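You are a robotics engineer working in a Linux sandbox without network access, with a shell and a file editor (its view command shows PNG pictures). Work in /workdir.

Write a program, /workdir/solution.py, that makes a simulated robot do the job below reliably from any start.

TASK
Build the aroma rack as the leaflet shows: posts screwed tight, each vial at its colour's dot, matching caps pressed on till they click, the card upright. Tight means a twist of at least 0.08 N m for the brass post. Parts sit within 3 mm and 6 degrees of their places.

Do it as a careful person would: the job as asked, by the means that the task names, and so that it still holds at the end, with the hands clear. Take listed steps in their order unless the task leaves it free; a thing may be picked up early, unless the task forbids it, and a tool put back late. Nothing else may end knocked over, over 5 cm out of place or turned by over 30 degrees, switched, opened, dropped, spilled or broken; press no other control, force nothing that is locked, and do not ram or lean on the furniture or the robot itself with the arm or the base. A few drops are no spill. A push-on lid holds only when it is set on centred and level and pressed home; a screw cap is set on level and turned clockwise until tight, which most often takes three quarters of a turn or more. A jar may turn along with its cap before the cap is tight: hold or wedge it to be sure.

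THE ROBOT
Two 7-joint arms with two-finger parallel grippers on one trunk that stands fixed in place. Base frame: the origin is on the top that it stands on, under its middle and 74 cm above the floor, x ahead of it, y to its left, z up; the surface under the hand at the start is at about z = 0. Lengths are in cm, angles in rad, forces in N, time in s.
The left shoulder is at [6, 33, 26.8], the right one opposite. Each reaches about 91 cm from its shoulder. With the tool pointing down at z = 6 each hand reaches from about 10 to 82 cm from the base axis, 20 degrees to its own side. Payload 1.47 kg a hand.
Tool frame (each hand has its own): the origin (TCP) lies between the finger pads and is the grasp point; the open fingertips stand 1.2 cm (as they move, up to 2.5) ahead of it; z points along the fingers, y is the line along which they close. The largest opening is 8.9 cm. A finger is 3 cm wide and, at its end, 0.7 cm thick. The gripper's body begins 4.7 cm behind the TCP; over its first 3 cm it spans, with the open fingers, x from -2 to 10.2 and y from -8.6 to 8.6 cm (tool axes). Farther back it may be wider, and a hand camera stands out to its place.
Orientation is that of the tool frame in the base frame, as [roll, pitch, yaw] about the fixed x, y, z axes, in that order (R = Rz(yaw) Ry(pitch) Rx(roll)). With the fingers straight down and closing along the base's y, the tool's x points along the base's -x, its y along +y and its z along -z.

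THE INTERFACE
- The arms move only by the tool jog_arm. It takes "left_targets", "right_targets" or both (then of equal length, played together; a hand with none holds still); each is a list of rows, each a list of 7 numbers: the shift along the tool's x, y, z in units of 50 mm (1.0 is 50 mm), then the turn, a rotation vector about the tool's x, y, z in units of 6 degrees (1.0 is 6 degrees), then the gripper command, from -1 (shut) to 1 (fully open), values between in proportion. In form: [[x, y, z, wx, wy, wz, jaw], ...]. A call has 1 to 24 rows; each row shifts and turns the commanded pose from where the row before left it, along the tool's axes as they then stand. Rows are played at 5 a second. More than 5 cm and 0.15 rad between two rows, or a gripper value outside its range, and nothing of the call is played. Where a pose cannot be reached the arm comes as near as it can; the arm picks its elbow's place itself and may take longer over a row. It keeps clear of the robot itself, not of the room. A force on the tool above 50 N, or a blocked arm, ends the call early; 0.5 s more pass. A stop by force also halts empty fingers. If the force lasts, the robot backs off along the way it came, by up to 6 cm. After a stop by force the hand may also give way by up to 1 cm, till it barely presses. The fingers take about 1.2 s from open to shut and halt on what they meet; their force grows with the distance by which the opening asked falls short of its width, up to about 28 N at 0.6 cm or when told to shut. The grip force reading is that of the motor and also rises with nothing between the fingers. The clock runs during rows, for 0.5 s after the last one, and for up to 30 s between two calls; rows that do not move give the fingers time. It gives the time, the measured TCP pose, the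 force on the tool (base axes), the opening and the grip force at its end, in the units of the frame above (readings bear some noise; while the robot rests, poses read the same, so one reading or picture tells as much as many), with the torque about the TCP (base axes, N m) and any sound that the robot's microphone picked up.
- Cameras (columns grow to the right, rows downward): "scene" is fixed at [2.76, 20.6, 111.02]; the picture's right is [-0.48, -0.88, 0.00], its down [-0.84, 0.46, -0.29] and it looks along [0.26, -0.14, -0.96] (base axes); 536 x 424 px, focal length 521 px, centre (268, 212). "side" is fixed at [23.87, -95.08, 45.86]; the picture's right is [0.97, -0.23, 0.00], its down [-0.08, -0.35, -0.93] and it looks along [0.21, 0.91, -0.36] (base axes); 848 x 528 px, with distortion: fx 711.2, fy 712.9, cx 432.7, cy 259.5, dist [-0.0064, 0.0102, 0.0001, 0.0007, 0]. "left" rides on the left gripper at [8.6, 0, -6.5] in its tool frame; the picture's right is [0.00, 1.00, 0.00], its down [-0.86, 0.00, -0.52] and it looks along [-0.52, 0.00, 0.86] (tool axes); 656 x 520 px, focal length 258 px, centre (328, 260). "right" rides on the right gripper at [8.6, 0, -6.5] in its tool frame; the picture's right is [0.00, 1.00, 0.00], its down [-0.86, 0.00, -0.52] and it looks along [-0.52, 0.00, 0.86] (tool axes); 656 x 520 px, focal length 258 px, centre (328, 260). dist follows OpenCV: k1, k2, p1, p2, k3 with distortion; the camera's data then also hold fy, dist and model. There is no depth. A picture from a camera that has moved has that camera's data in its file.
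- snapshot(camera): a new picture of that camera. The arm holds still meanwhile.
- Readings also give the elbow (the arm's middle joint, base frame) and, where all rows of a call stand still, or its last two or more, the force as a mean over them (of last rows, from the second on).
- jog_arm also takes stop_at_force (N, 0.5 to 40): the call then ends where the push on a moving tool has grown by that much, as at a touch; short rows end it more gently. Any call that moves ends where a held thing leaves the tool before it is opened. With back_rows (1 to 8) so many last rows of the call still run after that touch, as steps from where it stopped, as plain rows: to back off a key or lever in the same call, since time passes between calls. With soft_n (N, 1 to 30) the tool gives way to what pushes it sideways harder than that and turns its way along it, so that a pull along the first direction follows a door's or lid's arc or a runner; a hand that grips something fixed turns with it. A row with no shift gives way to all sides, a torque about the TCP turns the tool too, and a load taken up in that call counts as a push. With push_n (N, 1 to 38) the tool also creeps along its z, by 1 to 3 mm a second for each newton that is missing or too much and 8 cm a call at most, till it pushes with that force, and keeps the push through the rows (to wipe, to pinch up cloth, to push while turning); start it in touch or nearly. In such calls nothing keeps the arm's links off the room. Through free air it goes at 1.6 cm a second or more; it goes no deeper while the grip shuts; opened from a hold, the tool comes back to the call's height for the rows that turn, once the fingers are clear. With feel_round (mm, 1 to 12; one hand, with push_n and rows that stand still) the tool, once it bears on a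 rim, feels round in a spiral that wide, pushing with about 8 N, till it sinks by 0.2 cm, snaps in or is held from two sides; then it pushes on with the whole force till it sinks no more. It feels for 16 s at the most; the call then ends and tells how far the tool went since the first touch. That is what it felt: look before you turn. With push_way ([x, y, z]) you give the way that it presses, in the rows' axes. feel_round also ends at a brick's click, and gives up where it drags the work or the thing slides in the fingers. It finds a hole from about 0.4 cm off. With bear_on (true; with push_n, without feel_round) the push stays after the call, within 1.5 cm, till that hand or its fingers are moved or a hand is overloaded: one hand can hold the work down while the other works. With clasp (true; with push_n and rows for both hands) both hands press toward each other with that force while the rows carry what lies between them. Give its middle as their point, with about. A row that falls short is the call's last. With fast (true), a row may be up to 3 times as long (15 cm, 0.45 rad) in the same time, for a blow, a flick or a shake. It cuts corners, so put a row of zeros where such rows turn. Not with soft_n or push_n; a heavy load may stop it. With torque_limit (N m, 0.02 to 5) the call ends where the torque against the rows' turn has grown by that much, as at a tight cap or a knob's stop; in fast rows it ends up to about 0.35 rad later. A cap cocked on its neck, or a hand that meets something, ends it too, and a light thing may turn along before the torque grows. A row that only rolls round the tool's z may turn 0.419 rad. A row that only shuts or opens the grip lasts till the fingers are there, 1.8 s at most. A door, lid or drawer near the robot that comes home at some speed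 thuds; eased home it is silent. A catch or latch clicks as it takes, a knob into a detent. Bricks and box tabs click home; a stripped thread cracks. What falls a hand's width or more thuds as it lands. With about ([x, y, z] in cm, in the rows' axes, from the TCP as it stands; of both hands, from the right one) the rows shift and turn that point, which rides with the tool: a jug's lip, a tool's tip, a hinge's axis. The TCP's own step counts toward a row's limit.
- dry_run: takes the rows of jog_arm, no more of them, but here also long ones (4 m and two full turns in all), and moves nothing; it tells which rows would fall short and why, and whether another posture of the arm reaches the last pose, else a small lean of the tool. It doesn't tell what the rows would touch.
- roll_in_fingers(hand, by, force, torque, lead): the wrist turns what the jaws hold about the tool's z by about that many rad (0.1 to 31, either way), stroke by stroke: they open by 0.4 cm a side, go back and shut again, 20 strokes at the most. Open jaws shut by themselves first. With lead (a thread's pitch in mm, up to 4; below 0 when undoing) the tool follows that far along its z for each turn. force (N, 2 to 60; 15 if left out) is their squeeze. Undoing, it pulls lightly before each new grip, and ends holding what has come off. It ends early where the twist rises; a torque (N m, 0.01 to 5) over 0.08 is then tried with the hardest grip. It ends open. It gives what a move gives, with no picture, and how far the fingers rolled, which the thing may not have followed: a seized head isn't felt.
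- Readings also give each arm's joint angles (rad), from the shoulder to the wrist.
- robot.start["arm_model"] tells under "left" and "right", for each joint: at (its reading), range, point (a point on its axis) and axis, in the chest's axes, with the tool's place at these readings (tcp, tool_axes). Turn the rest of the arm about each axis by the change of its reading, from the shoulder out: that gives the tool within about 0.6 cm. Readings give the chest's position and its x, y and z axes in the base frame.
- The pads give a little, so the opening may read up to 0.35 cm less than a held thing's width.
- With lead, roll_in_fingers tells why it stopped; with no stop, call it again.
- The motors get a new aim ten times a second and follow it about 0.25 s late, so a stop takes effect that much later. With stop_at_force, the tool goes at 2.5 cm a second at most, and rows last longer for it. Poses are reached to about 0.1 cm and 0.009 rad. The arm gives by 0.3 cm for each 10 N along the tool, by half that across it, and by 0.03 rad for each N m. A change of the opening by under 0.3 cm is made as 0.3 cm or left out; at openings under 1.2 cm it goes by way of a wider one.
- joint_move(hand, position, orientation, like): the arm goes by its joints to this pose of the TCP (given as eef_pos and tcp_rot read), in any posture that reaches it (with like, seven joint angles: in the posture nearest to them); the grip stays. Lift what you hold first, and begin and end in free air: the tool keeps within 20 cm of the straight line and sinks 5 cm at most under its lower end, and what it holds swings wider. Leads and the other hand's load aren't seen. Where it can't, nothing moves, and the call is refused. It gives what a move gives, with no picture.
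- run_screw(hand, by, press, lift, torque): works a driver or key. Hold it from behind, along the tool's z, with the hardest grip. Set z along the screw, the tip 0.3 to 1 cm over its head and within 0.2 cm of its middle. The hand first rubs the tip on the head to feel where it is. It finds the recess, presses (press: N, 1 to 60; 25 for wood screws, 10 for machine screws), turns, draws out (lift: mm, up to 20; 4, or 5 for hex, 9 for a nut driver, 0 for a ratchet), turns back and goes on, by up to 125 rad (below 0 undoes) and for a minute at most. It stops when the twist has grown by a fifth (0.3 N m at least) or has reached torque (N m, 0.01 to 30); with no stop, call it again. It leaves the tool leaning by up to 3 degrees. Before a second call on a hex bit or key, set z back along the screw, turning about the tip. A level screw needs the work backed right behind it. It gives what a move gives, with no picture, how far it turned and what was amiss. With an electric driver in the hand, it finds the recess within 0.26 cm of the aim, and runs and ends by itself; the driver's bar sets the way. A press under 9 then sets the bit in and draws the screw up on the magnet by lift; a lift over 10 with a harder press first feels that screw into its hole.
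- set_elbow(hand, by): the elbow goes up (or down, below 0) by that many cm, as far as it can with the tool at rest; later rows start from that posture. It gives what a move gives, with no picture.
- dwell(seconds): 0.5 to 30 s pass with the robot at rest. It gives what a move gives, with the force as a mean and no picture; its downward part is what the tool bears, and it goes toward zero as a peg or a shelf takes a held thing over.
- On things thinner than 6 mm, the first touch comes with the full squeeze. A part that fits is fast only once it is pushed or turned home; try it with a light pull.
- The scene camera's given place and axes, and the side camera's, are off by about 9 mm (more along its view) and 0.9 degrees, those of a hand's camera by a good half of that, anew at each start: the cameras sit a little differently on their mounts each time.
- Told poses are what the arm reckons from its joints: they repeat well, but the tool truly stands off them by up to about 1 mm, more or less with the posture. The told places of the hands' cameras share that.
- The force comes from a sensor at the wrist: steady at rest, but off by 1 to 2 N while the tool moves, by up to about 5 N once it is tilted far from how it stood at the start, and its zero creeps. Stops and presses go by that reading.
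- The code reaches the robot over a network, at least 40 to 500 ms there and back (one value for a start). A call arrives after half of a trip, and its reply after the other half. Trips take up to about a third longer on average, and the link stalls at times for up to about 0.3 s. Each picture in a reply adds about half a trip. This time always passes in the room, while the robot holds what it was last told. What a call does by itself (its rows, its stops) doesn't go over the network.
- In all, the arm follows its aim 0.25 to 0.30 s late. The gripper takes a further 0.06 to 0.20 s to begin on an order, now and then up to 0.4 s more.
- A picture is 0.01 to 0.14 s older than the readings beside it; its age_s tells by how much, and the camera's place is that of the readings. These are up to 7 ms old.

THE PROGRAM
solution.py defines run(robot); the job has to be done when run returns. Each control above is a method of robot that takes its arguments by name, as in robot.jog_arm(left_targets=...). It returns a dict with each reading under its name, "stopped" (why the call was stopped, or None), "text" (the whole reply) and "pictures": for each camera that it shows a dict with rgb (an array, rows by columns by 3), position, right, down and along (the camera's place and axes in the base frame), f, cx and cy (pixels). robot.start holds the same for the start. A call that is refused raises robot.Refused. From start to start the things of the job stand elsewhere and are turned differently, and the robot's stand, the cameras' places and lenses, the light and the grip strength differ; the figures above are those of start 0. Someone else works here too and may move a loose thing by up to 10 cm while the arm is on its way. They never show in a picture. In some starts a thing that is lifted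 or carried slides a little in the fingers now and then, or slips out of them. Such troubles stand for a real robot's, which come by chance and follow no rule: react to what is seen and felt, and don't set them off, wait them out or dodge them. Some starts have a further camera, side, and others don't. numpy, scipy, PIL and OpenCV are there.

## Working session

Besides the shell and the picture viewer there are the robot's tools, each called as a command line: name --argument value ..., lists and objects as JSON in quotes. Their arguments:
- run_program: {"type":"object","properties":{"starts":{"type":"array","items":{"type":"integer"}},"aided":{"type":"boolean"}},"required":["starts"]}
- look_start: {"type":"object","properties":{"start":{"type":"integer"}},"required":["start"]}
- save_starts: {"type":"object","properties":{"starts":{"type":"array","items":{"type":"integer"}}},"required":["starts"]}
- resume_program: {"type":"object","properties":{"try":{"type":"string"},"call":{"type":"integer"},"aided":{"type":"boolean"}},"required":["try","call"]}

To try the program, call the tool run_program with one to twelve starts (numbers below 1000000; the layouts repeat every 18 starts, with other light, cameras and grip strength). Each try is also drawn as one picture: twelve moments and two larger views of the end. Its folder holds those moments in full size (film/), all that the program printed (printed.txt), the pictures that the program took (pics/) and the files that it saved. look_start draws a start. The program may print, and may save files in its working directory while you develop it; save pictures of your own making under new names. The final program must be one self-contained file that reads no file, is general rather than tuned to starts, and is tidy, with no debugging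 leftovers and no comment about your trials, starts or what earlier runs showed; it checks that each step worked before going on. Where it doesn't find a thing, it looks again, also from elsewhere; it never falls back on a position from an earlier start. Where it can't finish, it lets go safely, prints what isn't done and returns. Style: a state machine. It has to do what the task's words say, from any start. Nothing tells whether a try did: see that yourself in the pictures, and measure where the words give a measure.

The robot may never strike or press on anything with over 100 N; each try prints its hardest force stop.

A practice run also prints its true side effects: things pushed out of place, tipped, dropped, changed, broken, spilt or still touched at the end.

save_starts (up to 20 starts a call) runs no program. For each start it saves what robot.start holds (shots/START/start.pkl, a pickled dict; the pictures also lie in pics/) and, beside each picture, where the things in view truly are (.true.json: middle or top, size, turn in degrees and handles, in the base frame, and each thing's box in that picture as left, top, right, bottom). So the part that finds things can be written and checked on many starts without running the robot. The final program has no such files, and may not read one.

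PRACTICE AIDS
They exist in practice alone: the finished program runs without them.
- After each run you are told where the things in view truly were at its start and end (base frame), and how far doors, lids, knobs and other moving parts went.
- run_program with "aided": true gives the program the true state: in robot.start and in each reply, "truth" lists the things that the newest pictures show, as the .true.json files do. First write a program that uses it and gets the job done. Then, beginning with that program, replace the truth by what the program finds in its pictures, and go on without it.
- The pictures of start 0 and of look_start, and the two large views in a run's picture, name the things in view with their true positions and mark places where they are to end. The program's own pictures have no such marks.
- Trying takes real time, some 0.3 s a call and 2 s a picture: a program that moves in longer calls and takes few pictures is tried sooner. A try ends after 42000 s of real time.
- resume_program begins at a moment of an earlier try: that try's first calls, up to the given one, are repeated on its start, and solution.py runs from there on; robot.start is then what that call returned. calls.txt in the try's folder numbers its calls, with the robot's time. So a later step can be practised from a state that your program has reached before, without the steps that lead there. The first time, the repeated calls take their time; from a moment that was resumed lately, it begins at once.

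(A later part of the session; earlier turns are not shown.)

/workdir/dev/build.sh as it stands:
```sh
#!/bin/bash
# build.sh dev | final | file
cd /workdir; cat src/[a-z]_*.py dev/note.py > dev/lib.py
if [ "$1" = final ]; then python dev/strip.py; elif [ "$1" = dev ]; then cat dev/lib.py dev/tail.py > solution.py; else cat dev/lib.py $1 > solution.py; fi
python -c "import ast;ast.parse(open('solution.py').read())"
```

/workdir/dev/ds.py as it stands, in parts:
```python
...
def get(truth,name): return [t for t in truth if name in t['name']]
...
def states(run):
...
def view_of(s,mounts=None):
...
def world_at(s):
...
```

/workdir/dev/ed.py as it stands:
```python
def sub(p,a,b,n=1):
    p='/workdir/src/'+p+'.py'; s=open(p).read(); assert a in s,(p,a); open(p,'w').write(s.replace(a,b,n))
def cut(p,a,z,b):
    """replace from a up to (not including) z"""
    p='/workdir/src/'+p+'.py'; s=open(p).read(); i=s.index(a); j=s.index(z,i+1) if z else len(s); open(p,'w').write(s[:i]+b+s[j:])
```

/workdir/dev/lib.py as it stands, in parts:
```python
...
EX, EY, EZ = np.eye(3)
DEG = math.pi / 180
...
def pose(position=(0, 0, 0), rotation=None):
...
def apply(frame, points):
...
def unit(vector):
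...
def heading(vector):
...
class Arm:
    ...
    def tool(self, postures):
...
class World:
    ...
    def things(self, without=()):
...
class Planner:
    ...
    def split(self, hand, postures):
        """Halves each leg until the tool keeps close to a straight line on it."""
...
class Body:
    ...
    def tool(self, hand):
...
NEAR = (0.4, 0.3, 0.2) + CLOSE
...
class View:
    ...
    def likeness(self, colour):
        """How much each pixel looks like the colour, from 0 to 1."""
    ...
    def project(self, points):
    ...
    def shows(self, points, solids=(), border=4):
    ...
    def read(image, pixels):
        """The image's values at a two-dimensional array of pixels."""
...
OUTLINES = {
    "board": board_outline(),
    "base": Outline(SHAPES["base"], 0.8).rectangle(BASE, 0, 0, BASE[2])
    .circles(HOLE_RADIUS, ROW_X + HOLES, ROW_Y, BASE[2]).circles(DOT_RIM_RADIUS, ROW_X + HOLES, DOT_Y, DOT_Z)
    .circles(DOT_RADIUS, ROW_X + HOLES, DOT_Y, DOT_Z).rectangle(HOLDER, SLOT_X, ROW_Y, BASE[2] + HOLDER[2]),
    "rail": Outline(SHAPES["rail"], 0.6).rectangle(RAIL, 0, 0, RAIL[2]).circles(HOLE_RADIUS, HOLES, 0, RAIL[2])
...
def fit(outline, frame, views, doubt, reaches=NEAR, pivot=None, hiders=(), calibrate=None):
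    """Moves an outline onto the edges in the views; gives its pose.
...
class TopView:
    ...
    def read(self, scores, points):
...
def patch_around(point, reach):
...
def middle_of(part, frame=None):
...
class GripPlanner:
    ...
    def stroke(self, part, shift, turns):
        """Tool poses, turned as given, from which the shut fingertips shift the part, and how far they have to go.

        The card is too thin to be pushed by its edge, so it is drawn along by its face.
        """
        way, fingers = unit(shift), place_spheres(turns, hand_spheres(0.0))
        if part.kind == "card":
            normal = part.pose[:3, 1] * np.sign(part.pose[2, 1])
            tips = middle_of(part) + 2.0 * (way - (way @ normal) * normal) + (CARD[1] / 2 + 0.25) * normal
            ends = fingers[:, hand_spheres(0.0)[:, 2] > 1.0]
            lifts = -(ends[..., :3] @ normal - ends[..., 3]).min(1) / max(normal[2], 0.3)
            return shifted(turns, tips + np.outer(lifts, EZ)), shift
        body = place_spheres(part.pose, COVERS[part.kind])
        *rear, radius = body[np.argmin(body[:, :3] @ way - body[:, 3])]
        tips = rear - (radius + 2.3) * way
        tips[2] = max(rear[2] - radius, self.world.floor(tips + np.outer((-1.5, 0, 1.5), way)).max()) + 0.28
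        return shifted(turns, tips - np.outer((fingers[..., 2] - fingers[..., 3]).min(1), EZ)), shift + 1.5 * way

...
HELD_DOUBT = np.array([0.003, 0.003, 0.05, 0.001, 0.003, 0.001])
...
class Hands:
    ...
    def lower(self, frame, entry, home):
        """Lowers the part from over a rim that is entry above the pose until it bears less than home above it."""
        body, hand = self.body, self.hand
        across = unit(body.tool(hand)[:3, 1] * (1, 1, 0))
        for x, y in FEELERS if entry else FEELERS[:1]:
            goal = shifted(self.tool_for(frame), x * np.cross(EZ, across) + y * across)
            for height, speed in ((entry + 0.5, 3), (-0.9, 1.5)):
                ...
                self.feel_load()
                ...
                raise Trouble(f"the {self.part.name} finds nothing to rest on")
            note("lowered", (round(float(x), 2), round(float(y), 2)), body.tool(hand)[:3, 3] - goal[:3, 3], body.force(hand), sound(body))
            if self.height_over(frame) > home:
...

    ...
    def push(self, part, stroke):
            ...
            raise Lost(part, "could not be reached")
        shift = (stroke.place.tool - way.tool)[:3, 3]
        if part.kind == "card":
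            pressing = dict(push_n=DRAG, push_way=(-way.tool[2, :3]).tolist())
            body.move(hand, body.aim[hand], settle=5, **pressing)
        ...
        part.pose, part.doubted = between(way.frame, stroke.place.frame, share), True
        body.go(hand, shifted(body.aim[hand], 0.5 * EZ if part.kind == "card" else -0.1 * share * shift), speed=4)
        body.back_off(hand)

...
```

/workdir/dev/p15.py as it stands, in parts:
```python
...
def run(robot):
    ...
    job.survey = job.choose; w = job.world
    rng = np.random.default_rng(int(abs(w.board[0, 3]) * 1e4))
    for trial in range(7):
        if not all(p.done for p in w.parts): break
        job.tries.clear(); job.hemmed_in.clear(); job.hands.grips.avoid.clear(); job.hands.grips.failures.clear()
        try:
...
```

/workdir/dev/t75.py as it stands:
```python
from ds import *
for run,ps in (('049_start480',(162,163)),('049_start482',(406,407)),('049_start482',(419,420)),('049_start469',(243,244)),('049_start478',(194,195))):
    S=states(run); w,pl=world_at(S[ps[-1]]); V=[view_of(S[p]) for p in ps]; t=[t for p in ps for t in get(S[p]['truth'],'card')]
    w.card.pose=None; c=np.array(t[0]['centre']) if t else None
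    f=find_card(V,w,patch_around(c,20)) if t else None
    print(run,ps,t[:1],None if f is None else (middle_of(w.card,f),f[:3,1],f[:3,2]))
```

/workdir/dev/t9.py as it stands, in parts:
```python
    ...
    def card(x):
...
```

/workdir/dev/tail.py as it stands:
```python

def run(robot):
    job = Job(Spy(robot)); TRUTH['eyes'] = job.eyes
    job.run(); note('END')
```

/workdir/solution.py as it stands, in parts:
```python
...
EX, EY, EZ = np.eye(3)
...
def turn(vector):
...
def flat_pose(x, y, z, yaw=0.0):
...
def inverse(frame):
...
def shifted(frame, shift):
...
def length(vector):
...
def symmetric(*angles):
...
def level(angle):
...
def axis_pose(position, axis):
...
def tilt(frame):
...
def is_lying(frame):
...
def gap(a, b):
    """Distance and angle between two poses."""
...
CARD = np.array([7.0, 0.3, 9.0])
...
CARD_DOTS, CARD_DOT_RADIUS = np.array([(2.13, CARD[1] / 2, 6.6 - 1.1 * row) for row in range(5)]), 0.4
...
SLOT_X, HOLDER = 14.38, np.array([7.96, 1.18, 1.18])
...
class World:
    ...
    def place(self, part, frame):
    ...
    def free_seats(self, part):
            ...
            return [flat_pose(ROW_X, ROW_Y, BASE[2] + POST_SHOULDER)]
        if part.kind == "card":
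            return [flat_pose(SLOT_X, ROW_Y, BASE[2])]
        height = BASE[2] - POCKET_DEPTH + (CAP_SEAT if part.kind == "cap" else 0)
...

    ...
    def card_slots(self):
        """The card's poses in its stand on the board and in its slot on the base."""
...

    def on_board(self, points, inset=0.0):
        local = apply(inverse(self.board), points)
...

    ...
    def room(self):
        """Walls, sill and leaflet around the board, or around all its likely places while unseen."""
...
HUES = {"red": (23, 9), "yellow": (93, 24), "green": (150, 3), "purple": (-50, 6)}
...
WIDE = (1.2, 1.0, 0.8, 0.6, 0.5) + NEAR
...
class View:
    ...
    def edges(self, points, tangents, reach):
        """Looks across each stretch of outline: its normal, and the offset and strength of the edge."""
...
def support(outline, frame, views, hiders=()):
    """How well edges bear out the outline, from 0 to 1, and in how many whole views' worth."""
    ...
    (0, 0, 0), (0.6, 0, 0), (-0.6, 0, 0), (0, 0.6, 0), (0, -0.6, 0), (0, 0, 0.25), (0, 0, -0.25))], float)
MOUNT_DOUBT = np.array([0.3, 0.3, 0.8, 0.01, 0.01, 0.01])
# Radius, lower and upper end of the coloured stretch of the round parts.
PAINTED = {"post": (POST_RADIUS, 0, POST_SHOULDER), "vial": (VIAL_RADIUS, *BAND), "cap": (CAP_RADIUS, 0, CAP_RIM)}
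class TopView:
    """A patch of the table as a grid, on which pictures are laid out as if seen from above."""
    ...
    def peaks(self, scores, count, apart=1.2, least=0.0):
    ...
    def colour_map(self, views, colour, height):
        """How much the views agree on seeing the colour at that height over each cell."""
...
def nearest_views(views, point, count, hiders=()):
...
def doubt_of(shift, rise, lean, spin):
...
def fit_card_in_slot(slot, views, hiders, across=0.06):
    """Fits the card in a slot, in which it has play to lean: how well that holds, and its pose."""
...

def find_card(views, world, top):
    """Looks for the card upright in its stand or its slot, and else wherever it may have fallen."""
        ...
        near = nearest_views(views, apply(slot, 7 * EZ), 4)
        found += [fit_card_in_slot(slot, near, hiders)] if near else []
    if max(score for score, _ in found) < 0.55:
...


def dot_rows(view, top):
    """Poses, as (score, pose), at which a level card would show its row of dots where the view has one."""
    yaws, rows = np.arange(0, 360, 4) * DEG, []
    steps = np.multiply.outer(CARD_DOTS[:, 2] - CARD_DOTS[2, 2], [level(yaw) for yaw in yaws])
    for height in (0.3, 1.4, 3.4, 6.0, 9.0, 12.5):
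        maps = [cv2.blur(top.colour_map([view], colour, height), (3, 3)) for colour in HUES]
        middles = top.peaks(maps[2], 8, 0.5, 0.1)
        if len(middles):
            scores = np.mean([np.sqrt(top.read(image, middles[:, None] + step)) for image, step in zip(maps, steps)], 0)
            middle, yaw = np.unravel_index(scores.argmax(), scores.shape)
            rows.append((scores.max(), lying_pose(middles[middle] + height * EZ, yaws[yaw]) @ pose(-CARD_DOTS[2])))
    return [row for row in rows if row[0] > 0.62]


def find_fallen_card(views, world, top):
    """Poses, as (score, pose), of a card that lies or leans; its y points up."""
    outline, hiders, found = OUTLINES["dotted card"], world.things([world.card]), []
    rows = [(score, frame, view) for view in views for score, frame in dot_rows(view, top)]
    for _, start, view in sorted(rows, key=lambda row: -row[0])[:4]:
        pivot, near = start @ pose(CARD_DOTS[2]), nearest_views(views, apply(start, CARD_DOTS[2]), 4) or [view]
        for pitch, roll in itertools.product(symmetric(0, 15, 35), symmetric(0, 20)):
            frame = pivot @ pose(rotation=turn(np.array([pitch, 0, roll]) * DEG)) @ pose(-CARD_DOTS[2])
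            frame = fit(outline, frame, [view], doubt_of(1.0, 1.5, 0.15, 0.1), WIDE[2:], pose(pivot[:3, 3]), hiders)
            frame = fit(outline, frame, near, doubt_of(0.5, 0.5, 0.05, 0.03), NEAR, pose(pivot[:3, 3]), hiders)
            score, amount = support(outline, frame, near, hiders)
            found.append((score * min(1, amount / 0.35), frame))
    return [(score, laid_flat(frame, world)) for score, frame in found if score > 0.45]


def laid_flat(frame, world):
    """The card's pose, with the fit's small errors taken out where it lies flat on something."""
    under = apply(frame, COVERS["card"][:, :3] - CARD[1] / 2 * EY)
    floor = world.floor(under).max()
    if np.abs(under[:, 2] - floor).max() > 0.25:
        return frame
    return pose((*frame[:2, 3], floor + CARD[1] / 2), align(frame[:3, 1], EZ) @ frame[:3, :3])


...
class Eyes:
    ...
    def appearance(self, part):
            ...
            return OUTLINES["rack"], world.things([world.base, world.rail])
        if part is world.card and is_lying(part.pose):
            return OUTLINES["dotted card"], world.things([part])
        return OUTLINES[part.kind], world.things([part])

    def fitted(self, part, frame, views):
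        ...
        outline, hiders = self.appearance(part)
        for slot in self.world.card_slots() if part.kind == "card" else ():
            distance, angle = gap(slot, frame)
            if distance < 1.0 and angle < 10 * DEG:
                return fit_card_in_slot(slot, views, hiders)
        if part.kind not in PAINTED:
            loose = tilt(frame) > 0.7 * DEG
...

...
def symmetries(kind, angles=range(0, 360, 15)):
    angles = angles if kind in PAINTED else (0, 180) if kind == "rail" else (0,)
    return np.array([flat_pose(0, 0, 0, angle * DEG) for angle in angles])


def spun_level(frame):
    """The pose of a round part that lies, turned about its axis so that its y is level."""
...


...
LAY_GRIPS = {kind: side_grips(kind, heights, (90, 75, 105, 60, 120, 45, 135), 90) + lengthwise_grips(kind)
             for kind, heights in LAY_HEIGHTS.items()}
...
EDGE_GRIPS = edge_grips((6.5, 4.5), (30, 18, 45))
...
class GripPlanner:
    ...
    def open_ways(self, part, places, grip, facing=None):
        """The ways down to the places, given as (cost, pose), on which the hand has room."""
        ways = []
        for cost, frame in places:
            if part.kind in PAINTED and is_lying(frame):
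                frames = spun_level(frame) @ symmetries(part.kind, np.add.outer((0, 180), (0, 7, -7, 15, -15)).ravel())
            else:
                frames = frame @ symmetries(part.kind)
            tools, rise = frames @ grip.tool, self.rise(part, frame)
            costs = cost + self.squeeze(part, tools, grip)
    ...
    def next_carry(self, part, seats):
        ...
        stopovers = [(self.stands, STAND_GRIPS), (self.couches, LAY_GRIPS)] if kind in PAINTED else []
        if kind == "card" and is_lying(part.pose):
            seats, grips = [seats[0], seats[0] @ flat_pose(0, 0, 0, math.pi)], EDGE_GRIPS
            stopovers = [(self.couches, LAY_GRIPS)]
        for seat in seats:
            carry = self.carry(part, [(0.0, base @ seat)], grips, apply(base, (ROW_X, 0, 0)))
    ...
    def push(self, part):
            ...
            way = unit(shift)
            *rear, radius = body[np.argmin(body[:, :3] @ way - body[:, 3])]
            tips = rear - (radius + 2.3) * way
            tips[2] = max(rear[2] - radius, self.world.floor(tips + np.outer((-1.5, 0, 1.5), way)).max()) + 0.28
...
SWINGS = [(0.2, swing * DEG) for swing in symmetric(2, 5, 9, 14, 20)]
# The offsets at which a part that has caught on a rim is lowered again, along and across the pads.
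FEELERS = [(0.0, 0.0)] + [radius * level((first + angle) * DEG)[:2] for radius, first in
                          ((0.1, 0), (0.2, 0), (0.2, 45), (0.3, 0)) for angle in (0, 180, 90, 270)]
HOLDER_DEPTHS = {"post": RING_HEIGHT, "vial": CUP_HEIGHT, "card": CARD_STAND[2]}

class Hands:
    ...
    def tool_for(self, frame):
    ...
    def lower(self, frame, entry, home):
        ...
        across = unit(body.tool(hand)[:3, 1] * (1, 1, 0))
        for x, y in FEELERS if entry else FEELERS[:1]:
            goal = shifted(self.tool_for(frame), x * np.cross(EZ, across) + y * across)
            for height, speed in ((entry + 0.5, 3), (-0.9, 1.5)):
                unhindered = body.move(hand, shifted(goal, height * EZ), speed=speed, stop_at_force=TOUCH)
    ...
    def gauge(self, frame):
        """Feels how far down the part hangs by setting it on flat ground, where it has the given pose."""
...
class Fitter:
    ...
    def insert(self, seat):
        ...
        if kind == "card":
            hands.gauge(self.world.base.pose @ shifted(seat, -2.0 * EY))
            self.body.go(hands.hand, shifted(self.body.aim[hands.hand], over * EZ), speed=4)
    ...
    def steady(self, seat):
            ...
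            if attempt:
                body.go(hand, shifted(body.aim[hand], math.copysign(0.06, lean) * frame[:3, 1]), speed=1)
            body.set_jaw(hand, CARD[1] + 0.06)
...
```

```bash
cd /workdir/dev; cat > t78.py <<'E'
from ds import *
import re
for d in sorted(glob.glob('/workdir/runs/049*')):
    run=d.split('/')[-1]; S=states(run); L=open(d+'/log.txt',errors='ignore').read().splitlines()
    last=-9
    for n,s in S.items():
        if not s['load'] or s['load'][0]!='card' or s['opening']<6: continue
        t=get(s['truth'],'card')
        if not t or t[0]['tilt']>5: continue
        t=t[0]; v=view_of(s); f=v.tool@s['load'][1]; w,_=world_at(s)
        first=n-last>1; last=n
        if not first and not (n-1 in S and n-2 in S and n-3 in S and not (S[n-3]['load'] and get(S[n-3]['truth'],'card') and get(S[n-3]['truth'],'card')[0]['tilt']<5)): continue
        across=v.tool[:3,1]; along=unit(np.cross(EZ,across)); pinch=pose(apply(v.tool,1.5*EZ),np.column_stack([along,across,np.cross(along,across)]))
        out=[]
        for o,db in (('card',HELD_DOUBT),('card',np.array([.05,.03,.05,.02,.02,.02])),('dotted card',np.array([.05,.03,.05,.02,.02,.02]))):
            g=fit(OUTLINES[o],f,[v],db,NEAR,pinch,w.things([w.card]))
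            out.append(((heading(g[:3,0])/DEG-t['yaw']+90)%180-90, *(g[:3,:3].T@(apply(g,4.5*EZ)-t['centre']))))
        low=[l for l in L if re.search(rf' p{n}\] lowered',l)]
        print(run[-3:],n,np.array(out).ravel(),'slot yaw',round((heading(w.base.pose[:3,0])/DEG-t['yaw']+90)%180-90,1), [l.split('lowered')[1][:32] for l in low])
E
python t78.py
```

```text
469 196 [ 0.51  0.1  -0.06  0.09  0.75  0.09 -0.06  0.09  0.68  0.09 -0.08  0.05] slot yaw 0.3 []
469 197 [ 0.27  0.06 -0.06  0.11  0.49  0.06 -0.03  0.11  0.46  0.06 -0.05  0.07] slot yaw 0.3 [' (0.0, 0.0) [ 0.02 -0.01  0.02] ']
469 217 [-0.34  0.08 -0.05  0.12 -0.38  0.08 -0.03  0.12 -0.65  0.08 -0.06  0.1 ] slot yaw -0.4 []
469 218 [-0.31  0.08 -0.09  0.04 -0.08  0.09 -0.06  0.04 -0.46  0.09 -0.09  0.03] slot yaw -0.4 [' (0.0, 0.0) [-0.01 -0.06  1.03] ']
469 219 [ 0.19  0.03 -0.09  0.11  0.2   0.04 -0.07  0.11  0.03  0.04 -0.06  0.05] slot yaw 0.3 [' (0.1, 0.0) [ 0.01 -0.03 -0.03] ']
469 233 [ 0.36 -0.02  0.12  0.2   0.55 -0.02  0.05  0.21  1.1  -0.02  0.03  0.15] slot yaw 0.4 []
469 234 [ 0.38  0.07  0.03  0.16  1.06  0.09 -0.11  0.12  1.15  0.09 -0.13  0.07] slot yaw 0.4 [' (0.0, 0.0) [0.08 0.02 1.24] [ 1']
469 235 [-0.15  0.01  0.07  0.11  0.31  0.04 -0.08  0.14 -0.24  0.05 -0.08  0.08] slot yaw -0.3 [' (0.1, 0.0) [ 0.03  0.03 -0.02] ']
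470 163 [ 0.75 -0.02 -0.04  0.18 -0.2  -0.02 -0.1   0.19 -0.57 -0.02 -0.13  0.17] slot yaw 0.2 []
470 164 [ 1.31  0.03 -0.05  0.17  0.31  0.03 -0.1   0.18  0.06  0.03 -0.14  0.17] slot yaw 1.2 [' (0.0, 0.0) [0.06 0.07 1.13] [ 0']
470 165 [ 1.31 -0.   -0.06  0.17  0.65 -0.   -0.1   0.18  0.35 -0.   -0.13  0.17] slot yaw 1.2 [' (0.1, 0.0) [-0.06 -0.03  1.12] ']
470 190 [-0.24  0.03  0.    0.04 -0.79  0.02  0.    0.07 -0.74  0.02 -0.    0.04] slot yaw 0.2 []
470 191 [ 0.37  0.04 -0.09  0.03 -0.12  0.04 -0.09  0.06  0.18  0.03 -0.12  0.03] slot yaw 0.2 [' (0.0, 0.0) [-0.11 -0.01  1.06] ']
470 192 [ 0.4   0.04 -0.06  0.04  0.39  0.03 -0.07  0.07  0.31  0.03 -0.08  0.04] slot yaw 0.4 [' (0.1, 0.0) [-0.03 -0.02  1.09] ']
482 188 [ 0.26  0.04 -0.02  0.11 -0.11  0.03 -0.01  0.11  0.01  0.02 -0.03  0.07] slot yaw 0.3 []
482 189 [ 0.24  0.04 -0.02  0.14 -0.17  0.04 -0.03  0.15  0.14  0.03 -0.03  0.1 ] slot yaw 0.3 [' (0.0, 0.0) [0.07 0.04 0.98] [-1']
482 190 [ 0.22 -0.02 -0.03  0.06 -0.07 -0.03 -0.04  0.07  0.16 -0.03 -0.01  0.01] slot yaw 0.2 [' (0.1, 0.0) [-0.04 -0.04  1.03] ']
482 317 [ 0.09  0.01 -0.01  0.04  0.23  0.02 -0.01  0.05  0.29  0.01 -0.03  0.  ] slot yaw 0.3 []
482 318 [-0.44 -0.06 -0.07  0.11 -0.4  -0.05 -0.08  0.13 -0.14 -0.06 -0.09  0.07] slot yaw -0.7 [' (0.0, 0.0) [ 0.09 -0.    1.14] ']
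482 319 [-0.43 -0.02 -0.07  0.11 -0.36 -0.01 -0.07  0.11 -0.03 -0.02 -0.07  0.07] slot yaw -0.4 [' (0.1, 0.0) [-0.04 -0.02  1.07] ']
482 376 [-0.11  0.05  0.15  0.07 -0.11  0.05  0.17  0.07 -0.08  0.05  0.15  0.03] slot yaw 0.1 []
482 377 [-0.58  0.07  0.11  0.08 -0.54  0.07  0.11  0.08  0.1   0.07  0.13  0.02] slot yaw -0.9 [' (0.0, 0.0) [-0.03  0.02  1.13] ']
482 378 [-0.6   0.06  0.11  0.16 -0.46  0.06  0.09  0.16 -0.21  0.05  0.12  0.1 ] slot yaw -0.9 [' (0.1, 0.0) [-0.05  0.06  1.09] ']
482 395 [ 0.23 -0.05  0.02  0.09  0.24 -0.04  0.02  0.1   0.28 -0.05  0.    0.06] slot yaw 0.3 []
482 396 [ 0.21  0.03 -0.04  0.04  0.43  0.03 -0.05  0.07  0.13  0.03 -0.05  0.01] slot yaw 0.3 [' (0.0, 0.0) [0.04 0.02 0.98] [-1']
482 397 [ 0.21 -0.04 -0.02  0.1   0.19 -0.04 -0.03  0.1   0.1  -0.04 -0.01  0.05] slot yaw 0.3 [' (0.1, 0.0) [ 0.   -0.03  1.03] ']
484 182 [ 0.23 -0.04 -0.13  0.03  0.25 -0.02 -0.13  0.02  0.29 -0.02 -0.13  0.03] slot yaw 0.2 []
484 183 [-0.24 -0.08 -0.21 -0.04 -0.32 -0.07 -0.19 -0.01 -0.25 -0.06 -0.19 -0.01] slot yaw -0.0 [' (0.0, 0.0) [ 0.02 -0.02  1.06] ']
484 184 [-0.23 -0.01 -0.23  0.03 -0.12 -0.   -0.2   0.04 -0.15  0.01 -0.19  0.04] slot yaw -0.2 [' (0.1, 0.0) [-0.02  0.01  1.06] ']
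484 207 [ 0.07 -0.04 -0.19  0.06  0.06 -0.03 -0.2   0.07  0.16 -0.03 -0.19  0.07] slot yaw 0.1 []
484 208 [ 0.01 -0.01 -0.19 -0.03 -0.02 -0.01 -0.18 -0.    0.04 -0.01 -0.18 -0.  ] slot yaw -0.1 [' (0.0, 0.0) [-0.05 -0.05  1.07] ']
484 209 [ 0.53 -0.05 -0.22  0.03  0.57 -0.05 -0.2   0.03  0.56 -0.04 -0.19  0.02] slot yaw 0.3 [' (0.1, 0.0) [0.04 0.02 1.05] [ 1']
484 253 [ 0.2  -0.07 -0.18 -0.05  0.13 -0.06 -0.18 -0.04  0.22 -0.06 -0.17 -0.04] slot yaw 0.1 []
484 254 [ 0.28 -0.06 -0.18 -0.02  0.18 -0.06 -0.16  0.01  0.3  -0.06 -0.15  0.01] slot yaw -0.1 [' (0.0, 0.0) [-0.06 -0.01 -0.06] ']
484 275 [ 0.18 -0.03 -0.19  0.05  0.04 -0.02 -0.2   0.03  0.14 -0.02 -0.19  0.03] slot yaw 0.1 []
484 276 [-0.17 -0.08 -0.18  0.04 -0.28 -0.07 -0.18  0.05 -0.21 -0.07 -0.17  0.05] slot yaw -0.0 [' (0.0, 0.0) [-0.02  0.05  1.09] ']
484 277 [ 0.37 -0.08 -0.21  0.04  0.24 -0.06 -0.19  0.05  0.34 -0.07 -0.19  0.05] slot yaw 0.8 [' (0.1, 0.0) [-0.06 -0.01 -0.02] ']
484 297 [ 0.13  0.03 -0.19  0.03  0.1   0.03 -0.19  0.04  0.2   0.03 -0.18  0.04] slot yaw 0.1 []
484 298 [-0.38  0.03 -0.14  0.02 -0.5   0.04 -0.12  0.06 -0.4   0.03 -0.11  0.06] slot yaw -0.1 [' (0.0, 0.0) [-0.04 -0.    1.06] ']
484 299 [-0.25 -0.08 -0.19  0.01 -0.3  -0.07 -0.17  0.03 -0.2  -0.08 -0.17  0.02] slot yaw 0.0 [' (0.1, 0.0) [-0.02  0.02  1.04] ']
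484 327 [ 0.04  0.01 -0.05  0.03 -0.01 -0.   -0.15  0.08  0.07 -0.01 -0.15  0.08] slot yaw 0.1 []
484 328 [ 0.56  0.02 -0.06 -0.04  0.43  0.01 -0.15  0.01  0.67 -0.   -0.15  0.01] slot yaw 0.8 [' (0.0, 0.0) [-0.08 -0.05  1.13] ']
484 329 [ 0.01  0.03 -0.11 -0.03  0.26  0.07 -0.09 -0.03 -0.24  0.01 -0.18 -0.03] slot yaw 0.1 [' (0.1, 0.0) [ 0.05 -0.01  1.14] ']
484 359 [-0.01 -0.03 -0.22 -0.06 -0.12 -0.03 -0.22 -0.05 -0.03 -0.03 -0.22 -0.05] slot yaw -0.1 []
484 360 [ 0.47 -0.05 -0.2  -0.06  0.41 -0.04 -0.18 -0.03  0.42 -0.04 -0.18 -0.03] slot yaw 0.7 [' (0.0, 0.0) [-0.08  0.06  1.01] ']
484 361 [ 0.47 -0.04 -0.15 -0.06  0.47 -0.04 -0.12 -0.04  0.43 -0.03 -0.12 -0.04] slot yaw 0.7 [' (0.1, 0.0) [ 0.08 -0.05  1.1 ] ']
```

```bash
cd /workdir/dev; cat > _e.py <<'E'
from ed import *
# the card's two faces are alike
sub('i_grip','''    angles = angles if kind in PAINTED else (0, 180) if kind == "rail" else (0,)''','''    angles = angles if kind in PAINTED else (0,) if kind == "base" else (0, 180)''')
sub('i_grip','''        """The ways down to the places, given as (cost, pose), on which the hand has room."""
''','''        """The ways down to the places, given as (cost, pose), on which the hand has room.

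        The card's faces look alike, but it is turned round only where it has to be taken by its edges.
        """
''')
sub('i_grip','''                frames = frame @ symmetries(part.kind)
''','''                frames = frame @ symmetries(part.kind)[:1 if grip.width == CARD[1] else None]
''')
sub('i_grip','''        if kind == "card" and is_lying(part.pose):
            seats, grips = [seats[0], seats[0] @ flat_pose(0, 0, 0, math.pi)], EDGE_GRIPS
            stopovers = [(self.couches, LAY_GRIPS)]
''','''        if kind == "card" and tilt(part.pose) > 10 * DEG:
            grips, stopovers = grips + EDGE_GRIPS, [(self.couches, LAY_GRIPS)]
''')
sub('i_grip','''        The card is too thin to be pushed by its edge, so it is drawn along by its face.
''','''        A card that lies flat is too thin to be pushed by its edge, so it is drawn along by its face.
''')
sub('i_grip','''        if part.kind == "card":
            normal = part.pose[:3, 1] * np.sign(part.pose[2, 1])''','''        if is_flat_card(part):
            normal = part.pose[:3, 1] * np.sign(part.pose[2, 1])''')
sub('i_grip','''.min(1) / max(normal[2], 0.3)''','''.min(1) / normal[2]''')
sub('i_grip','''        *rear, radius = body[np.argmin(body[:, :3] @ way - body[:, 3])]
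''','''        ahead = body[:, :3] @ way - body[:, 3]
        *rear, radius = body[ahead < ahead.min() + 0.2].mean(0)
''')
sub('i_grip','''def spun_level(frame):''','''def is_flat_card(part):
    return part.kind == "card" and abs(part.pose[2, 1]) > 0.87


def spun_level(frame):''')
sub('j_hands','''        shift = (stroke.place.tool - way.tool)[:3, 3]
        if part.kind == "card":
''','''        shift, drawn = (stroke.place.tool - way.tool)[:3, 3], is_flat_card(part)
        if drawn:
''')
sub('j_hands','''0.5 * EZ if part.kind == "card" else''','''0.5 * EZ if drawn else''')
cut('j_hands','# The offsets at which a part that has caught','HOLDER_DEPTHS','''# The offsets, along and across the pads and about the upright, at which a part that has caught on a rim is
# lowered again; a card that is held by its edges may sit askew.
FEELERS = [np.zeros(3)] + [radius * level((first + angle) * DEG) for radius, first in
                           ((0.1, 0), (0.2, 0), (0.2, 45), (0.3, 0)) for angle in (0, 180, 90, 270)]
EDGE_FEELERS = [(x, 0.0, spin * DEG) for spin in symmetric(0, 1.3, 2.6) for x in symmetric(0, 0.1, 0.2, 0.3)]
''')
sub('j_hands','''        for x, y in FEELERS if entry else FEELERS[:1]:
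            goal = shifted(self.tool_for(frame), x * np.cross(EZ, across) + y * across)
''','''        feelers = EDGE_FEELERS if self.is_by_edges else FEELERS
        for x, y, spin in feelers if entry else feelers[:1]:
            goal = shifted(self.tool_for(frame @ flat_pose(0, 0, 0, spin)), x * np.cross(EZ, across) + y * across)
''')
sub('j_hands','''round(float(y), 2)), body''','''round(float(y), 2), round(spin / DEG, 1)), body''')
sub('k_fit','''            hands.gauge(self.world.base.pose @ shifted(seat, -2.0 * EY))''','''            hands.gauge(shifted(frame, -2.0 * self.world.base.pose[:3, 1]))''')
sub('k_fit','''math.copysign(0.06, lean) * frame[:3, 1]), speed=1)''','''math.copysign(0.06, lean) * self.world.base.pose[:3, 1]), speed=1)''')

# seeing
sub('h_eyes','''        if part is world.card and is_lying(part.pose):
''','''        if part is world.card and world.slot_near(part.pose) is None:
''')
sub('h_eyes','''        for slot in self.world.card_slots() if part.kind == "card" else ():
            distance, angle = gap(slot, frame)
            if distance < 1.0 and angle < 10 * DEG:
                return fit_card_in_slot(slot, views, hiders)
''','''        if part.kind == "card" and self.world.slot_near(frame) is not None:
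            return find_card_at(self.world.slot_near(frame), views, hiders)
''')
sub('c_world','''    def on_board(self''','''    def slot_near(self, frame):
        """The slot in which a card at this pose stands, whichever face it shows; None if there is none."""
        for slot in self.card_slots():
            off = inverse(slot) @ frame
            if length(off[:3, 3]) < 1.0 and min(abs(off[0, 0]), off[2, 2]) > math.cos(10 * DEG):
                return slot
        return None

    def on_board(self''')
sub('g_find','''def find_card(views, world, top):''','''def find_card_at(slot, views, hiders):
    """The same, unless the card's dots show that it has slid along the slot or stands on its rim."""
    outline, (score, frame) = OUTLINES["dotted card"], fit_card_in_slot(slot, views, hiders)
    others = [fit(outline, slot @ pose((x, 0, z)), views, doubt_of(0.3, 0.05, 0.02, 0.02), hiders=hiders)
              for x in symmetric(0, 0.7, 1.4) for z in (0, HOLDER[2])]
    other = max(others, key=lambda other: support(outline, other, views, hiders)[0])
    (usual, _), (best, amount) = (support(outline, found, views, hiders) for found in (frame, other))
    if gap(frame, other)[0] > 0.4 and best > max(usual + 0.12, 0.5) and amount > 0.25:
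        return max(score, best), other
    return score, frame


def find_card(views, world, top):''')
sub('g_find','''[fit_card_in_slot(slot, near, hiders)] if near''','''[find_card_at(slot, near, hiders)] if near''')
cut('g_find','def dot_rows(','def laid_flat','''def dot_rows(view, top):
    """Where the view shows the card's row of dots, as (score, pose at the middle dot with z along the row)."""
    yaws, rows = np.arange(0, 360, 4) * DEG, []
    for height, slope in DOT_ROWS:
        ways = np.array([level(yaw) * math.cos(slope * DEG) + EZ * math.sin(slope * DEG) for yaw in yaws])
        steps = np.multiply.outer(CARD_DOTS[:, 2] - CARD_DOTS[2, 2], ways)
        maps = [cv2.blur(top.colour_map([view], colour, height + step[0, 2]), (3, 3))
                for colour, step in zip(HUES, steps)]
        middles = top.peaks(maps[2], 8, 0.5, 0.1)
        if len(middles):
            scores = np.mean([np.sqrt(top.read(image, middles[:, None] + step)) for image, step in zip(maps, steps)], 0)
            middle, way = np.unravel_index(scores.argmax(), scores.shape)
            rows.append((scores.max(), axis_pose(middles[middle] + height * EZ, ways[way])))
    return [row for row in rows if row[0] > 0.62]


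def find_fallen_card(views, world, top):
    """Poses, as (score, pose), of a card that lies, leans or stands free."""
    outline, hiders, starts, found = OUTLINES["dotted card"], world.things([world.card]), [], []
    rows = [(score, row, view) for view in views for score, row in dot_rows(view, top)]
    for _, row, view in sorted(rows, key=lambda entry: -entry[0])[:8]:
        for spin, pitch in itertools.product(range(0, 360, 20), symmetric(0, 15, 35)):
            frame = row @ pose(rotation=turn(EZ * spin * DEG) @ turn(EX * pitch * DEG)) @ pose(-CARD_DOTS[2])
            if unit(view.frame[:3, 3] - row[:3, 3]) @ frame[:3, 1] > 0.2:
                frame = fit(outline, frame, [view], doubt_of(1.0, 1.5, 0.15, 0.1), WIDE[2:], pose(row[:3, 3]), hiders)
                score, amount = support(outline, frame, [view], hiders)
                starts.append((score * min(1, amount / 0.35), frame, view))
    for _, frame, view in sorted(starts, key=lambda entry: -entry[0])[:40]:
        pivot = pose(apply(frame, CARD_DOTS[2]))
        near = nearest_views(views, pivot[:3, 3], 4) or [view]
        frame = fit(outline, frame, near, doubt_of(0.5, 0.5, 0.05, 0.03), NEAR, pivot, hiders)
        score, amount = support(outline, frame, near, hiders)
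        found.append((score * min(1, amount / 0.35), frame))
    return [(score, laid_flat(frame, world)) for score, frame in found if score > 0.45]


''')
sub('g_find','''MOUNT_DOUBT =''','''# Heights of the card's middle dot with slopes of its row of dots in degrees: as it lies, and as it stands or leans.
DOT_ROWS = [(height, 0) for height in (0.3, 1.4, 3.4, 6.0, 9.0, 12.5)] + [
    (floor + CARD_DOTS[2, 2] * math.sin(slope * DEG), slope) for floor in (0.5, 2.7) for slope in (90, 70, 45)]
MOUNT_DOUBT =''')
E
PYTHONPATH=. python _e.py && ./build.sh dev; cp ../data/final_047.py ../solution.py; time python t75.py
```

```text
049_start480 (162, 163) [{'name': 'key card', 'centre': [20.9, -23.1, 7.6], 'size': [7.0, 0.3, 9.0], 'yaw': 89.0, 'tilt': 1, 'foot_top_z': [3.1, 12.1]}] (array([ 20.79, -23.09,   7.63]), array([ 1.  , -0.01,  0.02]), array([-0.02, -0.  ,  1.  ]))
049_start482 (406, 407) [{'name': 'key card', 'centre': [33.6, -21.4, 5.4], 'size': [7.0, 0.3, 9.0], 'yaw': 108.0, 'tilt': 1, 'foot_top_z': [0.9, 9.9]}] None
049_start482 (419, 420) [{'name': 'key card', 'centre': [33.6, -21.4, 5.4], 'size': [7.0, 0.3, 9.0], 'yaw': 108.0, 'tilt': 1, 'foot_top_z': [0.9, 9.9]}] (array([ 33.7 , -21.54,   5.58]), array([0.95, 0.31, 0.02]), array([-0.02, -0.01,  1.  ]))
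049_start469 (243, 244) [{'name': 'key card', 'centre': [31.9, -1.0, 5.1], 'size': [7.0, 0.3, 9.0], 'yaw': 99.0, 'tilt': 23, 'foot_top_z': [0.9, 9.3]}] (array([31.89, -1.03,  5.18]), array([0.91, 0.15, 0.38]), array([-0.38, -0.06,  0.92]))
049_start478 (194, 195) [{'name': 'key card', 'centre': [27.5, -4.8, 3.7], 'size': [7.0, 0.3, 9.0], 'yaw': -20.0, 'tilt': 90, 'foot_top_z': [0.9, 6.6]}] (array([27.48, -4.71,  3.82]), array([ 0.74, -0.28,  0.62]), array([0.35, 0.94, 0.01]))
real	0m23.244s
user	0m22.923s
sys	0m0.408s
```

```bash
cd /workdir/dev; cat > t79.py <<'E'
from ds import *
import lib
S=states('049_start482'); ps=(406,407); w,pl=world_at(S[ps[-1]]); V=[view_of(S[p]) for p in ps]; t=[t for p in ps for t in get(S[p]['truth'],'card')]
w.card.pose=None; c=np.array(t[0]['centre'])
for v in V:
    print([(round(float(s),2),f[:3,3],f[2,2].round(1)) for s,f in dot_rows(v,patch_around(c,20))])
    for yaw in (108,288):
        f=flat_pose(33.65,-21.45,0.9,yaw*DEG)
        print(yaw,[float(v.read(v.likeness(col),v.project(apply(f,d))[None,None])[0,0].round(2)) for col,d in zip(HUES,CARD_DOTS)], unit(v.frame[:3,3]-c)@f[:3,1])
    g=fit(OUTLINES['dotted card'],f,[v],doubt_of(.3,.3,.05,.05)); print(support(OUTLINES['dotted card'],g,[v]),support(OUTLINES['card'],g,[v]))
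g=fit(OUTLINES['dotted card'],f,V,doubt_of(.3,.3,.05,.05)); print(support(OUTLINES['dotted card'],g,V))
E
python t79.py
cat > t80.py <<'E'
from ds import *
import re
for d in sorted(glob.glob('/workdir/runs/049*')):
    run=d.split('/')[-1]; S=states(run)
    for l in open(d+'/log.txt',errors='ignore'):
        m=re.search(r' p(\d+)\] DROP',l)
        if not m: continue
        p=int(m.group(1)); ps=(p+1,p+2)
        if ps[1] not in S: continue
        w,pl=world_at(S[ps[-1]]); V=[view_of(S[p]) for p in ps]; t=[t for p in ps for t in get(S[p]['truth'],'card')]
        if not t: print(run,ps,'unseen'); continue
        w.card.pose=None; c=np.array(t[0]['centre']); t0=time.time()
        f=find_card(V,w,patch_around(c,20))
        print(run[-3:],ps,t[0]['tilt'],None if f is None else (middle_of(w.card,f)-c,round(tilt(f)/DEG-t[0]['tilt'],1),round((heading(f[:3,0])/DEG-t[0]['yaw']+45)%90-45,1)),round(time.time()-t0,1))
E
python t80.py
```

```text
[(0.78, array([ 52.15, -20.85,   6.  ]), np.float64(0.0))]
108 [0.0, 0.0, 0.0, 0.0] -0.24138226433868049
288 [0.8799999952316284, 0.8999999761581421, 0.09000000357627869, 0.0] 0.2413822643386804
(np.float64(0.7622236793044909), 0.6740506329113924) (np.float64(0.7587213222616963), 0.7546296296296297)
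[]
108 [1.0, 0.5699999928474426, 0.38999998569488525, 0.0] 0.4295027865081858
288 [0.0, 0.0, 0.0, 0.0] -0.42950278650818563
(np.float64(0.7547894312993614), 0.6708860759493671) (np.float64(0.7168010569681081), 0.75)
(np.float64(0.7421638122705131), 1.3449367088607596)
469 (184, 185) 110 (array([ 0.02, -0.01,  0.09]), -0.7, 0.4) 5.8
469 (205, 206) 102 (array([ 0.05, -0.  ,  0.09]), -0.3, -0.1) 5.2
469 (227, 228) 90 (array([-0.03, -0.04,  0.05]), 0.0, -0.4) 5.4
469 (243, 244) 23 (array([-0.01, -0.03,  0.08]), -0.5, 0.1) 6.4
470 (157, 158) 98 (array([-0.01, -0.03,  0.17]), -0.7, 0.0) 5.7
478 (176, 177) 0 (array([0.05, 0.02, 0.04]), 0.2, -0.5) 0.3
478 (194, 195) 90 (array([-0.02,  0.09,  0.12]), -0.7, 0.5) 3.8
480 (162, 163) 1 (array([-0.11,  0.01,  0.03]), 0.4, 0.7) 5.8
482 (176, 177) 104 (array([0.03, 0.07, 0.11]), 0.1, 0.0) 5.0
482 (201, 202) 2 (array([0.07, 0.01, 0.08]), 0.6, 0.4) 2.4
482 (311, 312) 90 (array([0.03, 0.  , 0.05]), 0.0, 0.5) 5.8
482 (337, 338) 2 (array([0.03, 0.03, 0.05]), 0.4, -0.0) 0.3
482 (353, 354) 0 (array([-0.02,  0.07, -1.18]), 1.0, -0.9) 0.5
482 (389, 390) 70 (array([ 0.08, -0.  ,  0.09]), 0.2, 0.4) 6.2
482 (406, 407) 1 None 1.9
484 (170, 171) 102 (array([-0.  ,  0.07, -0.02]), 0.4, 0.4) 5.2
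484 (195, 196) 102 (array([-0.07,  0.07, -0.04]), -0.1, 0.1) 5.5
484 (241, 242) 102 (array([0.02, 0.03, 0.01]), 0.2, 0.3) 5.6
484 (269, 270) 90 (array([ 0.04, -0.04,  0.05]), 0.0, -0.1) 5.6
484 (285, 286) 102 (array([-0.06,  0.  , -0.02]), 0.6, 0.4) 5.6
484 (310, 311) 107 (array([0.02, 0.02, 0.01]), -0.3, 0.0) 6.3
484 (353, 354) 90 (array([0.01, 0.01, 0.05]), 0.0, 0.6) 5.7
```

```bash
cd /workdir/dev; PYTHONPATH=. python - <<'E'
from ed import *
sub('g_find','if row[0] > 0.62]','if row[0] > 0.45]')
E
./build.sh dev; cp ../data/final_047.py ../solution.py; python t75.py | cut -c1-30,150-; cat > t81.py <<'E'
from ds import *
o=OUTLINES['dotted card']
for ps in ((353,354),(355,),(356,),(203,),(204,)):
    S=states('049_start482'); w,pl=world_at(S[ps[-1]]); V=[view_of(S[p]) for p in ps]; t=[t for p in ps for t in get(S[p]['truth'],'card')]
    slot=w.card_slots()[0]; H=w.things([w.card]); c=np.array(t[0]['centre'])
    s,f=fit_card_in_slot(slot,V,H); print(ps,'slot',round(s,2),apply(f,4.5*EZ)-c,np.round(support(o,f,V,H),2))
    for x in symmetric(0,.7,1.4):
        for z in (0,1.18):
            g=fit(o,slot@pose((x,0,z)),V,doubt_of(0.3,0.05,0.02,0.02),hiders=H); print('   ',x,z,apply(g,4.5*EZ)-c,np.round(support(o,g,V,H),2))
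E
python t81.py
```

```text
049_start480 (162, 163) [{'nam]}] (array([ 20.79, -23.09,   7.63]), array([ 1.  , -0.01,  0.02]), array([-0.02, -0.  ,  1.  ]))
049_start482 (406, 407) [{'nam]}] None
049_start482 (419, 420) [{'nam]}] (array([ 33.66, -21.56,   5.55]), array([0.95, 0.32, 0.02]), array([-0.02, -0.  ,  1.  ]))
049_start469 (243, 244) [{'nam}] (array([31.89, -1.03,  5.18]), array([0.91, 0.15, 0.38]), array([-0.38, -0.06,  0.92]))
049_start478 (194, 195) [{'nam]}] (array([27.48, -4.71,  3.82]), array([ 0.74, -0.28,  0.62]), array([0.35, 0.94, 0.01]))
(353, 354) slot 0.55 [-0.02  0.07 -1.18] [0.56 1.22]
    0 0 [-0.29  0.01 -1.18] [0.5  1.26]
    0 1.18 [-0.28  0.12  0.03] [0.57 1.44]
    0.7 0 [-0.3  -1.02 -1.21] [0.41 1.27]
    0.7 1.18 [-0.29 -1.01  0.01] [0.47 1.44]
    -0.7 0 [-0.29  0.14 -1.21] [0.53 1.27]
    -0.7 1.18 [-0.28  0.16  0.02] [0.57 1.44]
    1.4 0 [-0.27 -1.63 -1.2 ] [0.38 1.24]
    1.4 1.18 [-0.28 -1.62 -0.01] [0.43 1.37]
    -1.4 0 [-0.29  1.1  -1.19] [0.45 1.25]
    -1.4 1.18 [-0.28  1.11  0.02] [0.48 1.43]
(355,) slot 0.66 [-0.11 -0.22 -1.19] [0.7  0.64]
    0 0 [-0.37 -0.53 -1.19] [0.45 0.64]
    0 1.18 [-0.36 -0.75 -0.02] [0.49 0.74]
    0.7 0 [-0.41 -1.19 -1.2 ] [0.54 0.69]
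    0.7 1.18 [-0.37 -1.36 -0.01] [0.55 0.75]
    -0.7 0 [-0.35  0.29 -1.2 ] [0.43 0.66]
    -0.7 1.18 [-0.34  0.16 -0.02] [0.44 0.67]
    1.4 0 [-0.42 -2.04 -1.19] [0.57 0.65]
    1.4 1.18 [-0.38 -2.04 -0.01] [0.55 0.74]
    -1.4 0 [-0.41  1.17 -1.19] [0.37 0.67]
    -1.4 1.18 [-0.46  1.11 -0.01] [0.57 0.69]
(356,) slot 0.51 [-0.41 -0.46 -1.18] [0.5  0.53]
    0 0 [-0.41 -0.7  -1.18] [0.54 0.54]
    0 1.18 [-0.36 -0.39 -0.02] [0.49 0.57]
    0.7 0 [-0.46 -1.25 -1.19] [0.55 0.51]
    0.7 1.18 [-0.4  -1.09 -0.02] [0.48 0.56]
    -0.7 0 [-0.35  0.05 -1.17] [0.47 0.54]
    -0.7 1.18 [-0.34  0.13 -0.01] [0.45 0.58]
    1.4 0 [-0.49 -1.81 -1.19] [0.53 0.5 ]
    1.4 1.18 [-0.43 -1.43 -0.02] [0.48 0.53]
    -1.4 0 [-0.4   0.9  -1.19] [0.42 0.56]
    -1.4 1.18 [-0.37  0.99  0.  ] [0.41 0.61]
(203,) slot 0.58 [ 0.18 -0.9   0.01] [0.61 0.65]
    0 0 [ 0.16 -1.08  0.01] [0.68 0.62]
    0 1.18 [ 0.16 -0.81  1.19] [0.67 0.7 ]
    0.7 0 [ 0.17 -1.68  0.01] [0.7  0.59]
    0.7 1.18 [ 0.17 -1.83  1.19] [0.68 0.7 ]
    -0.7 0 [ 0.18 -0.33  0.02] [0.6  0.65]
    -0.7 1.18 [ 0.16 -0.17  1.19] [0.66 0.7 ]
    1.4 0 [ 0.18 -2.43  0.01] [0.68 0.6 ]
    1.4 1.18 [ 0.18 -2.22  1.19] [0.68 0.7 ]
    -1.4 0 [0.29 0.25 0.  ] [0.41 0.63]
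    -1.4 1.18 [0.32 0.16 1.2 ] [0.56 0.68]
(204,) slot 0.64 [ 0.05 -1.04  0.01] [0.68 0.55]
    0 0 [ 0.27 -1.05 -0.01] [0.25 0.56]
    0 1.18 [ 0.32 -1.08  1.2 ] [0.24 0.65]
    0.7 0 [ 0.4  -1.51  0.02] [0.59 0.58]
    0.7 1.18 [ 0.27 -1.81  1.18] [0.31 0.63]
    -0.7 0 [ 0.25 -0.4  -0.01] [0.37 0.55]
    -0.7 1.18 [ 0.22 -0.22  1.17] [0.35 0.56]
    1.4 0 [ 0.39 -2.23  0.01] [0.6  0.59]
    1.4 1.18 [ 0.3  -2.63  1.19] [0.33 0.6 ]
    -1.4 0 [ 0.13  0.38 -0.  ] [0.52 0.62]
    -1.4 1.18 [0.02 0.3  1.18] [0.53 0.43]
```

```bash
cd /workdir/dev; PYTHONPATH=. python - <<'E'
from ed import *
cut('g_find','def find_card_at(','def find_card(','')
sub('g_find','[find_card_at(slot, near, hiders)] if near','[fit_card_in_slot(slot, near, hiders)] if near')
sub('h_eyes','return find_card_at(self.world','return fit_card_in_slot(self.world')
E
./build.sh dev; cp ../data/final_047.py ../solution.py; cat > t79.py <<'E'
from ds import *
import lib
S=states('049_start482'); ps=(406,407); w,pl=world_at(S[ps[-1]]); V=[view_of(S[p]) for p in ps]; t=[t for p in ps for t in get(S[p]['truth'],'card')]
w.card.pose=None; c=np.array(t[0]['centre']); top=patch_around(c,20)
for v,yaw in zip(V,(288,108)):
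    for s,f in dot_rows(v,top): print(round(float(s),2),f[:3,3],f[2,2].round(1))
    f=flat_pose(33.65,-21.45,0.9,yaw*DEG); print('true',apply(f,CARD_DOTS[2]))
    for h in (4.9,5.3):
        maps=[cv2.blur(top.colour_map([v],col,h+d[2]-4.4),(3,3)) for col,d in zip(HUES,CARD_DOTS)]
        near=np.linalg.norm((top.points-apply(f,CARD_DOTS[2]))[...,:2],axis=-1)<1
        print(h,[round(float(m[near].max()),2) for m in maps], top.peaks(maps[2],8,0.5,0.1)[:,:2].round(1).tolist())
E
python t79.py
```

```text
0.78 [ 52.15 -20.85   6.  ] 0.0
true [ 34.45 -23.43   5.3 ]
4.9 [0.35, 0.36, 0.01, 0.0] [[53.0, -21.1]]
5.3 [0.41, 0.33, 0.01, 0.0] [[52.8, -21.0]]
true [ 32.85 -19.47   5.3 ]
4.9 [0.59, 0.17, 0.11, 0.0] [[33.0, -19.2]]
5.3 [0.57, 0.17, 0.1, 0.0] [[32.8, -19.5], [33.0, -19.5]]
```

```bash
cd /workdir/dev; PYTHONPATH=. python - <<'E'
from ed import *
sub('g_find','if row[0] > 0.45]','if row[0] > 0.5]')
E
./build.sh dev; cp ../data/final_047.py ../solution.py; cat > t82.py <<'E'
from ds import *
rng=np.random.default_rng(0); k=int(sys.argv[1])
for d in sorted(glob.glob('/workdir/runs/047*')+glob.glob('/workdir/runs/049*'))[k::2]:
    run=d.split('/')[-1]; S=states(run); N=sorted(S); done=0
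    for n in rng.permutation(N[30:-1]):
        ps=(n,n+1)
        if any(get(S[p]['truth'],'card') or S[p]['load'] for p in ps) or S[n]['poses']['base'] is None: continue
        w,pl=world_at(S[n+1]); V=[view_of(S[p]) for p in ps]; w.card.pose=None
        r=find_fallen_card(V,w,TopView())
        if r: s,f=max(r,key=lambda x:x[0]); print(run[-3:],ps,round(s,2),middle_of(w.card,f),round(tilt(f)/DEG))
        done+=1
        if done>=10: break
    print(run,done)
E
python t82.py 0 > /tmp/a0 & python t82.py 1 > /tmp/a1; wait; cat /tmp/a0 /tmp/a1
```

```text
047_start454 0
047_start471 0
047_start475 0
049_start469 0
049_start478 0
049_start482 0
047_start469 0
047_start473 0
047_start477 0
049_start470 0
049_start480 0
049_start484 0
```

```bash
cd /workdir/dev; cat > t82.py <<'E'
from ds import *
rng=np.random.default_rng(0); k=int(sys.argv[1])
for d in sorted(glob.glob('/workdir/runs/047*')+glob.glob('/workdir/runs/049*'))[k::2]:
    run=d.split('/')[-1]; S=states(run); N=sorted(S); done=0
    for n in rng.permutation(N[30:-1]):
        ps=(n,n+1)
        if any(S[p]['load'] for p in ps) or S[n]['poses']['base'] is None or S[n]['poses']['card'] is None: continue
        V=[view_of(S[p]) for p in ps]; c=apply(S[n]['poses']['card'],4.5*EZ)
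        if any(v.shows(c[None],border=-30)[0] for v in V): continue
        w,pl=world_at(S[n+1]); w.card.pose=None
        r=find_fallen_card(V,w,TopView())
        if r: s,f=max(r,key=lambda x:x[0]); print(run[-3:],ps,round(s,2),middle_of(w.card,f),round(tilt(f)/DEG),'card',c,flush=True)
        done+=1
        if done>=6: break
    print(run,done)
E
python t82.py 0 > /tmp/a0 & python t82.py 1 > /tmp/a1; wait; cat /tmp/a0 /tmp/a1
```

```text
047_start454 6
047_start471 6
047_start475 6
049_start469 6
049_start478 6
049_start482 6
047_start469 6
047_start473 6
047_start477 6
049_start470 6
049_start480 6
049_start484 6
```

```bash
cd /workdir/dev; python - <<'E'
s=open('p15.py').read()
s=s.replace("""    for trial in range(7):
        if not all(p.done for p in w.parts): break
""","""    grips = job.hands.grips; plain = grips.next_carry; forced = [0]
    def next_carry(part, seats):
        if forced[0] and is_flat_card(part):
            forced[0] -= 1; return None, None
        return plain(part, seats)
    grips.next_carry = next_carry
    for trial in range(7):
        forced[0] = 2 * (trial in (1, 4))
        if not all(p.done for p in w.parts): break
""")
s=s.replace("int(abs(w.board[0, 3]) * 1e4)","int(abs(w.board[0, 3]) * 1e4) + 1")
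open('p15.py','w').write(s)
E
./build.sh dev/p15.py
```

```text
(no output)
```

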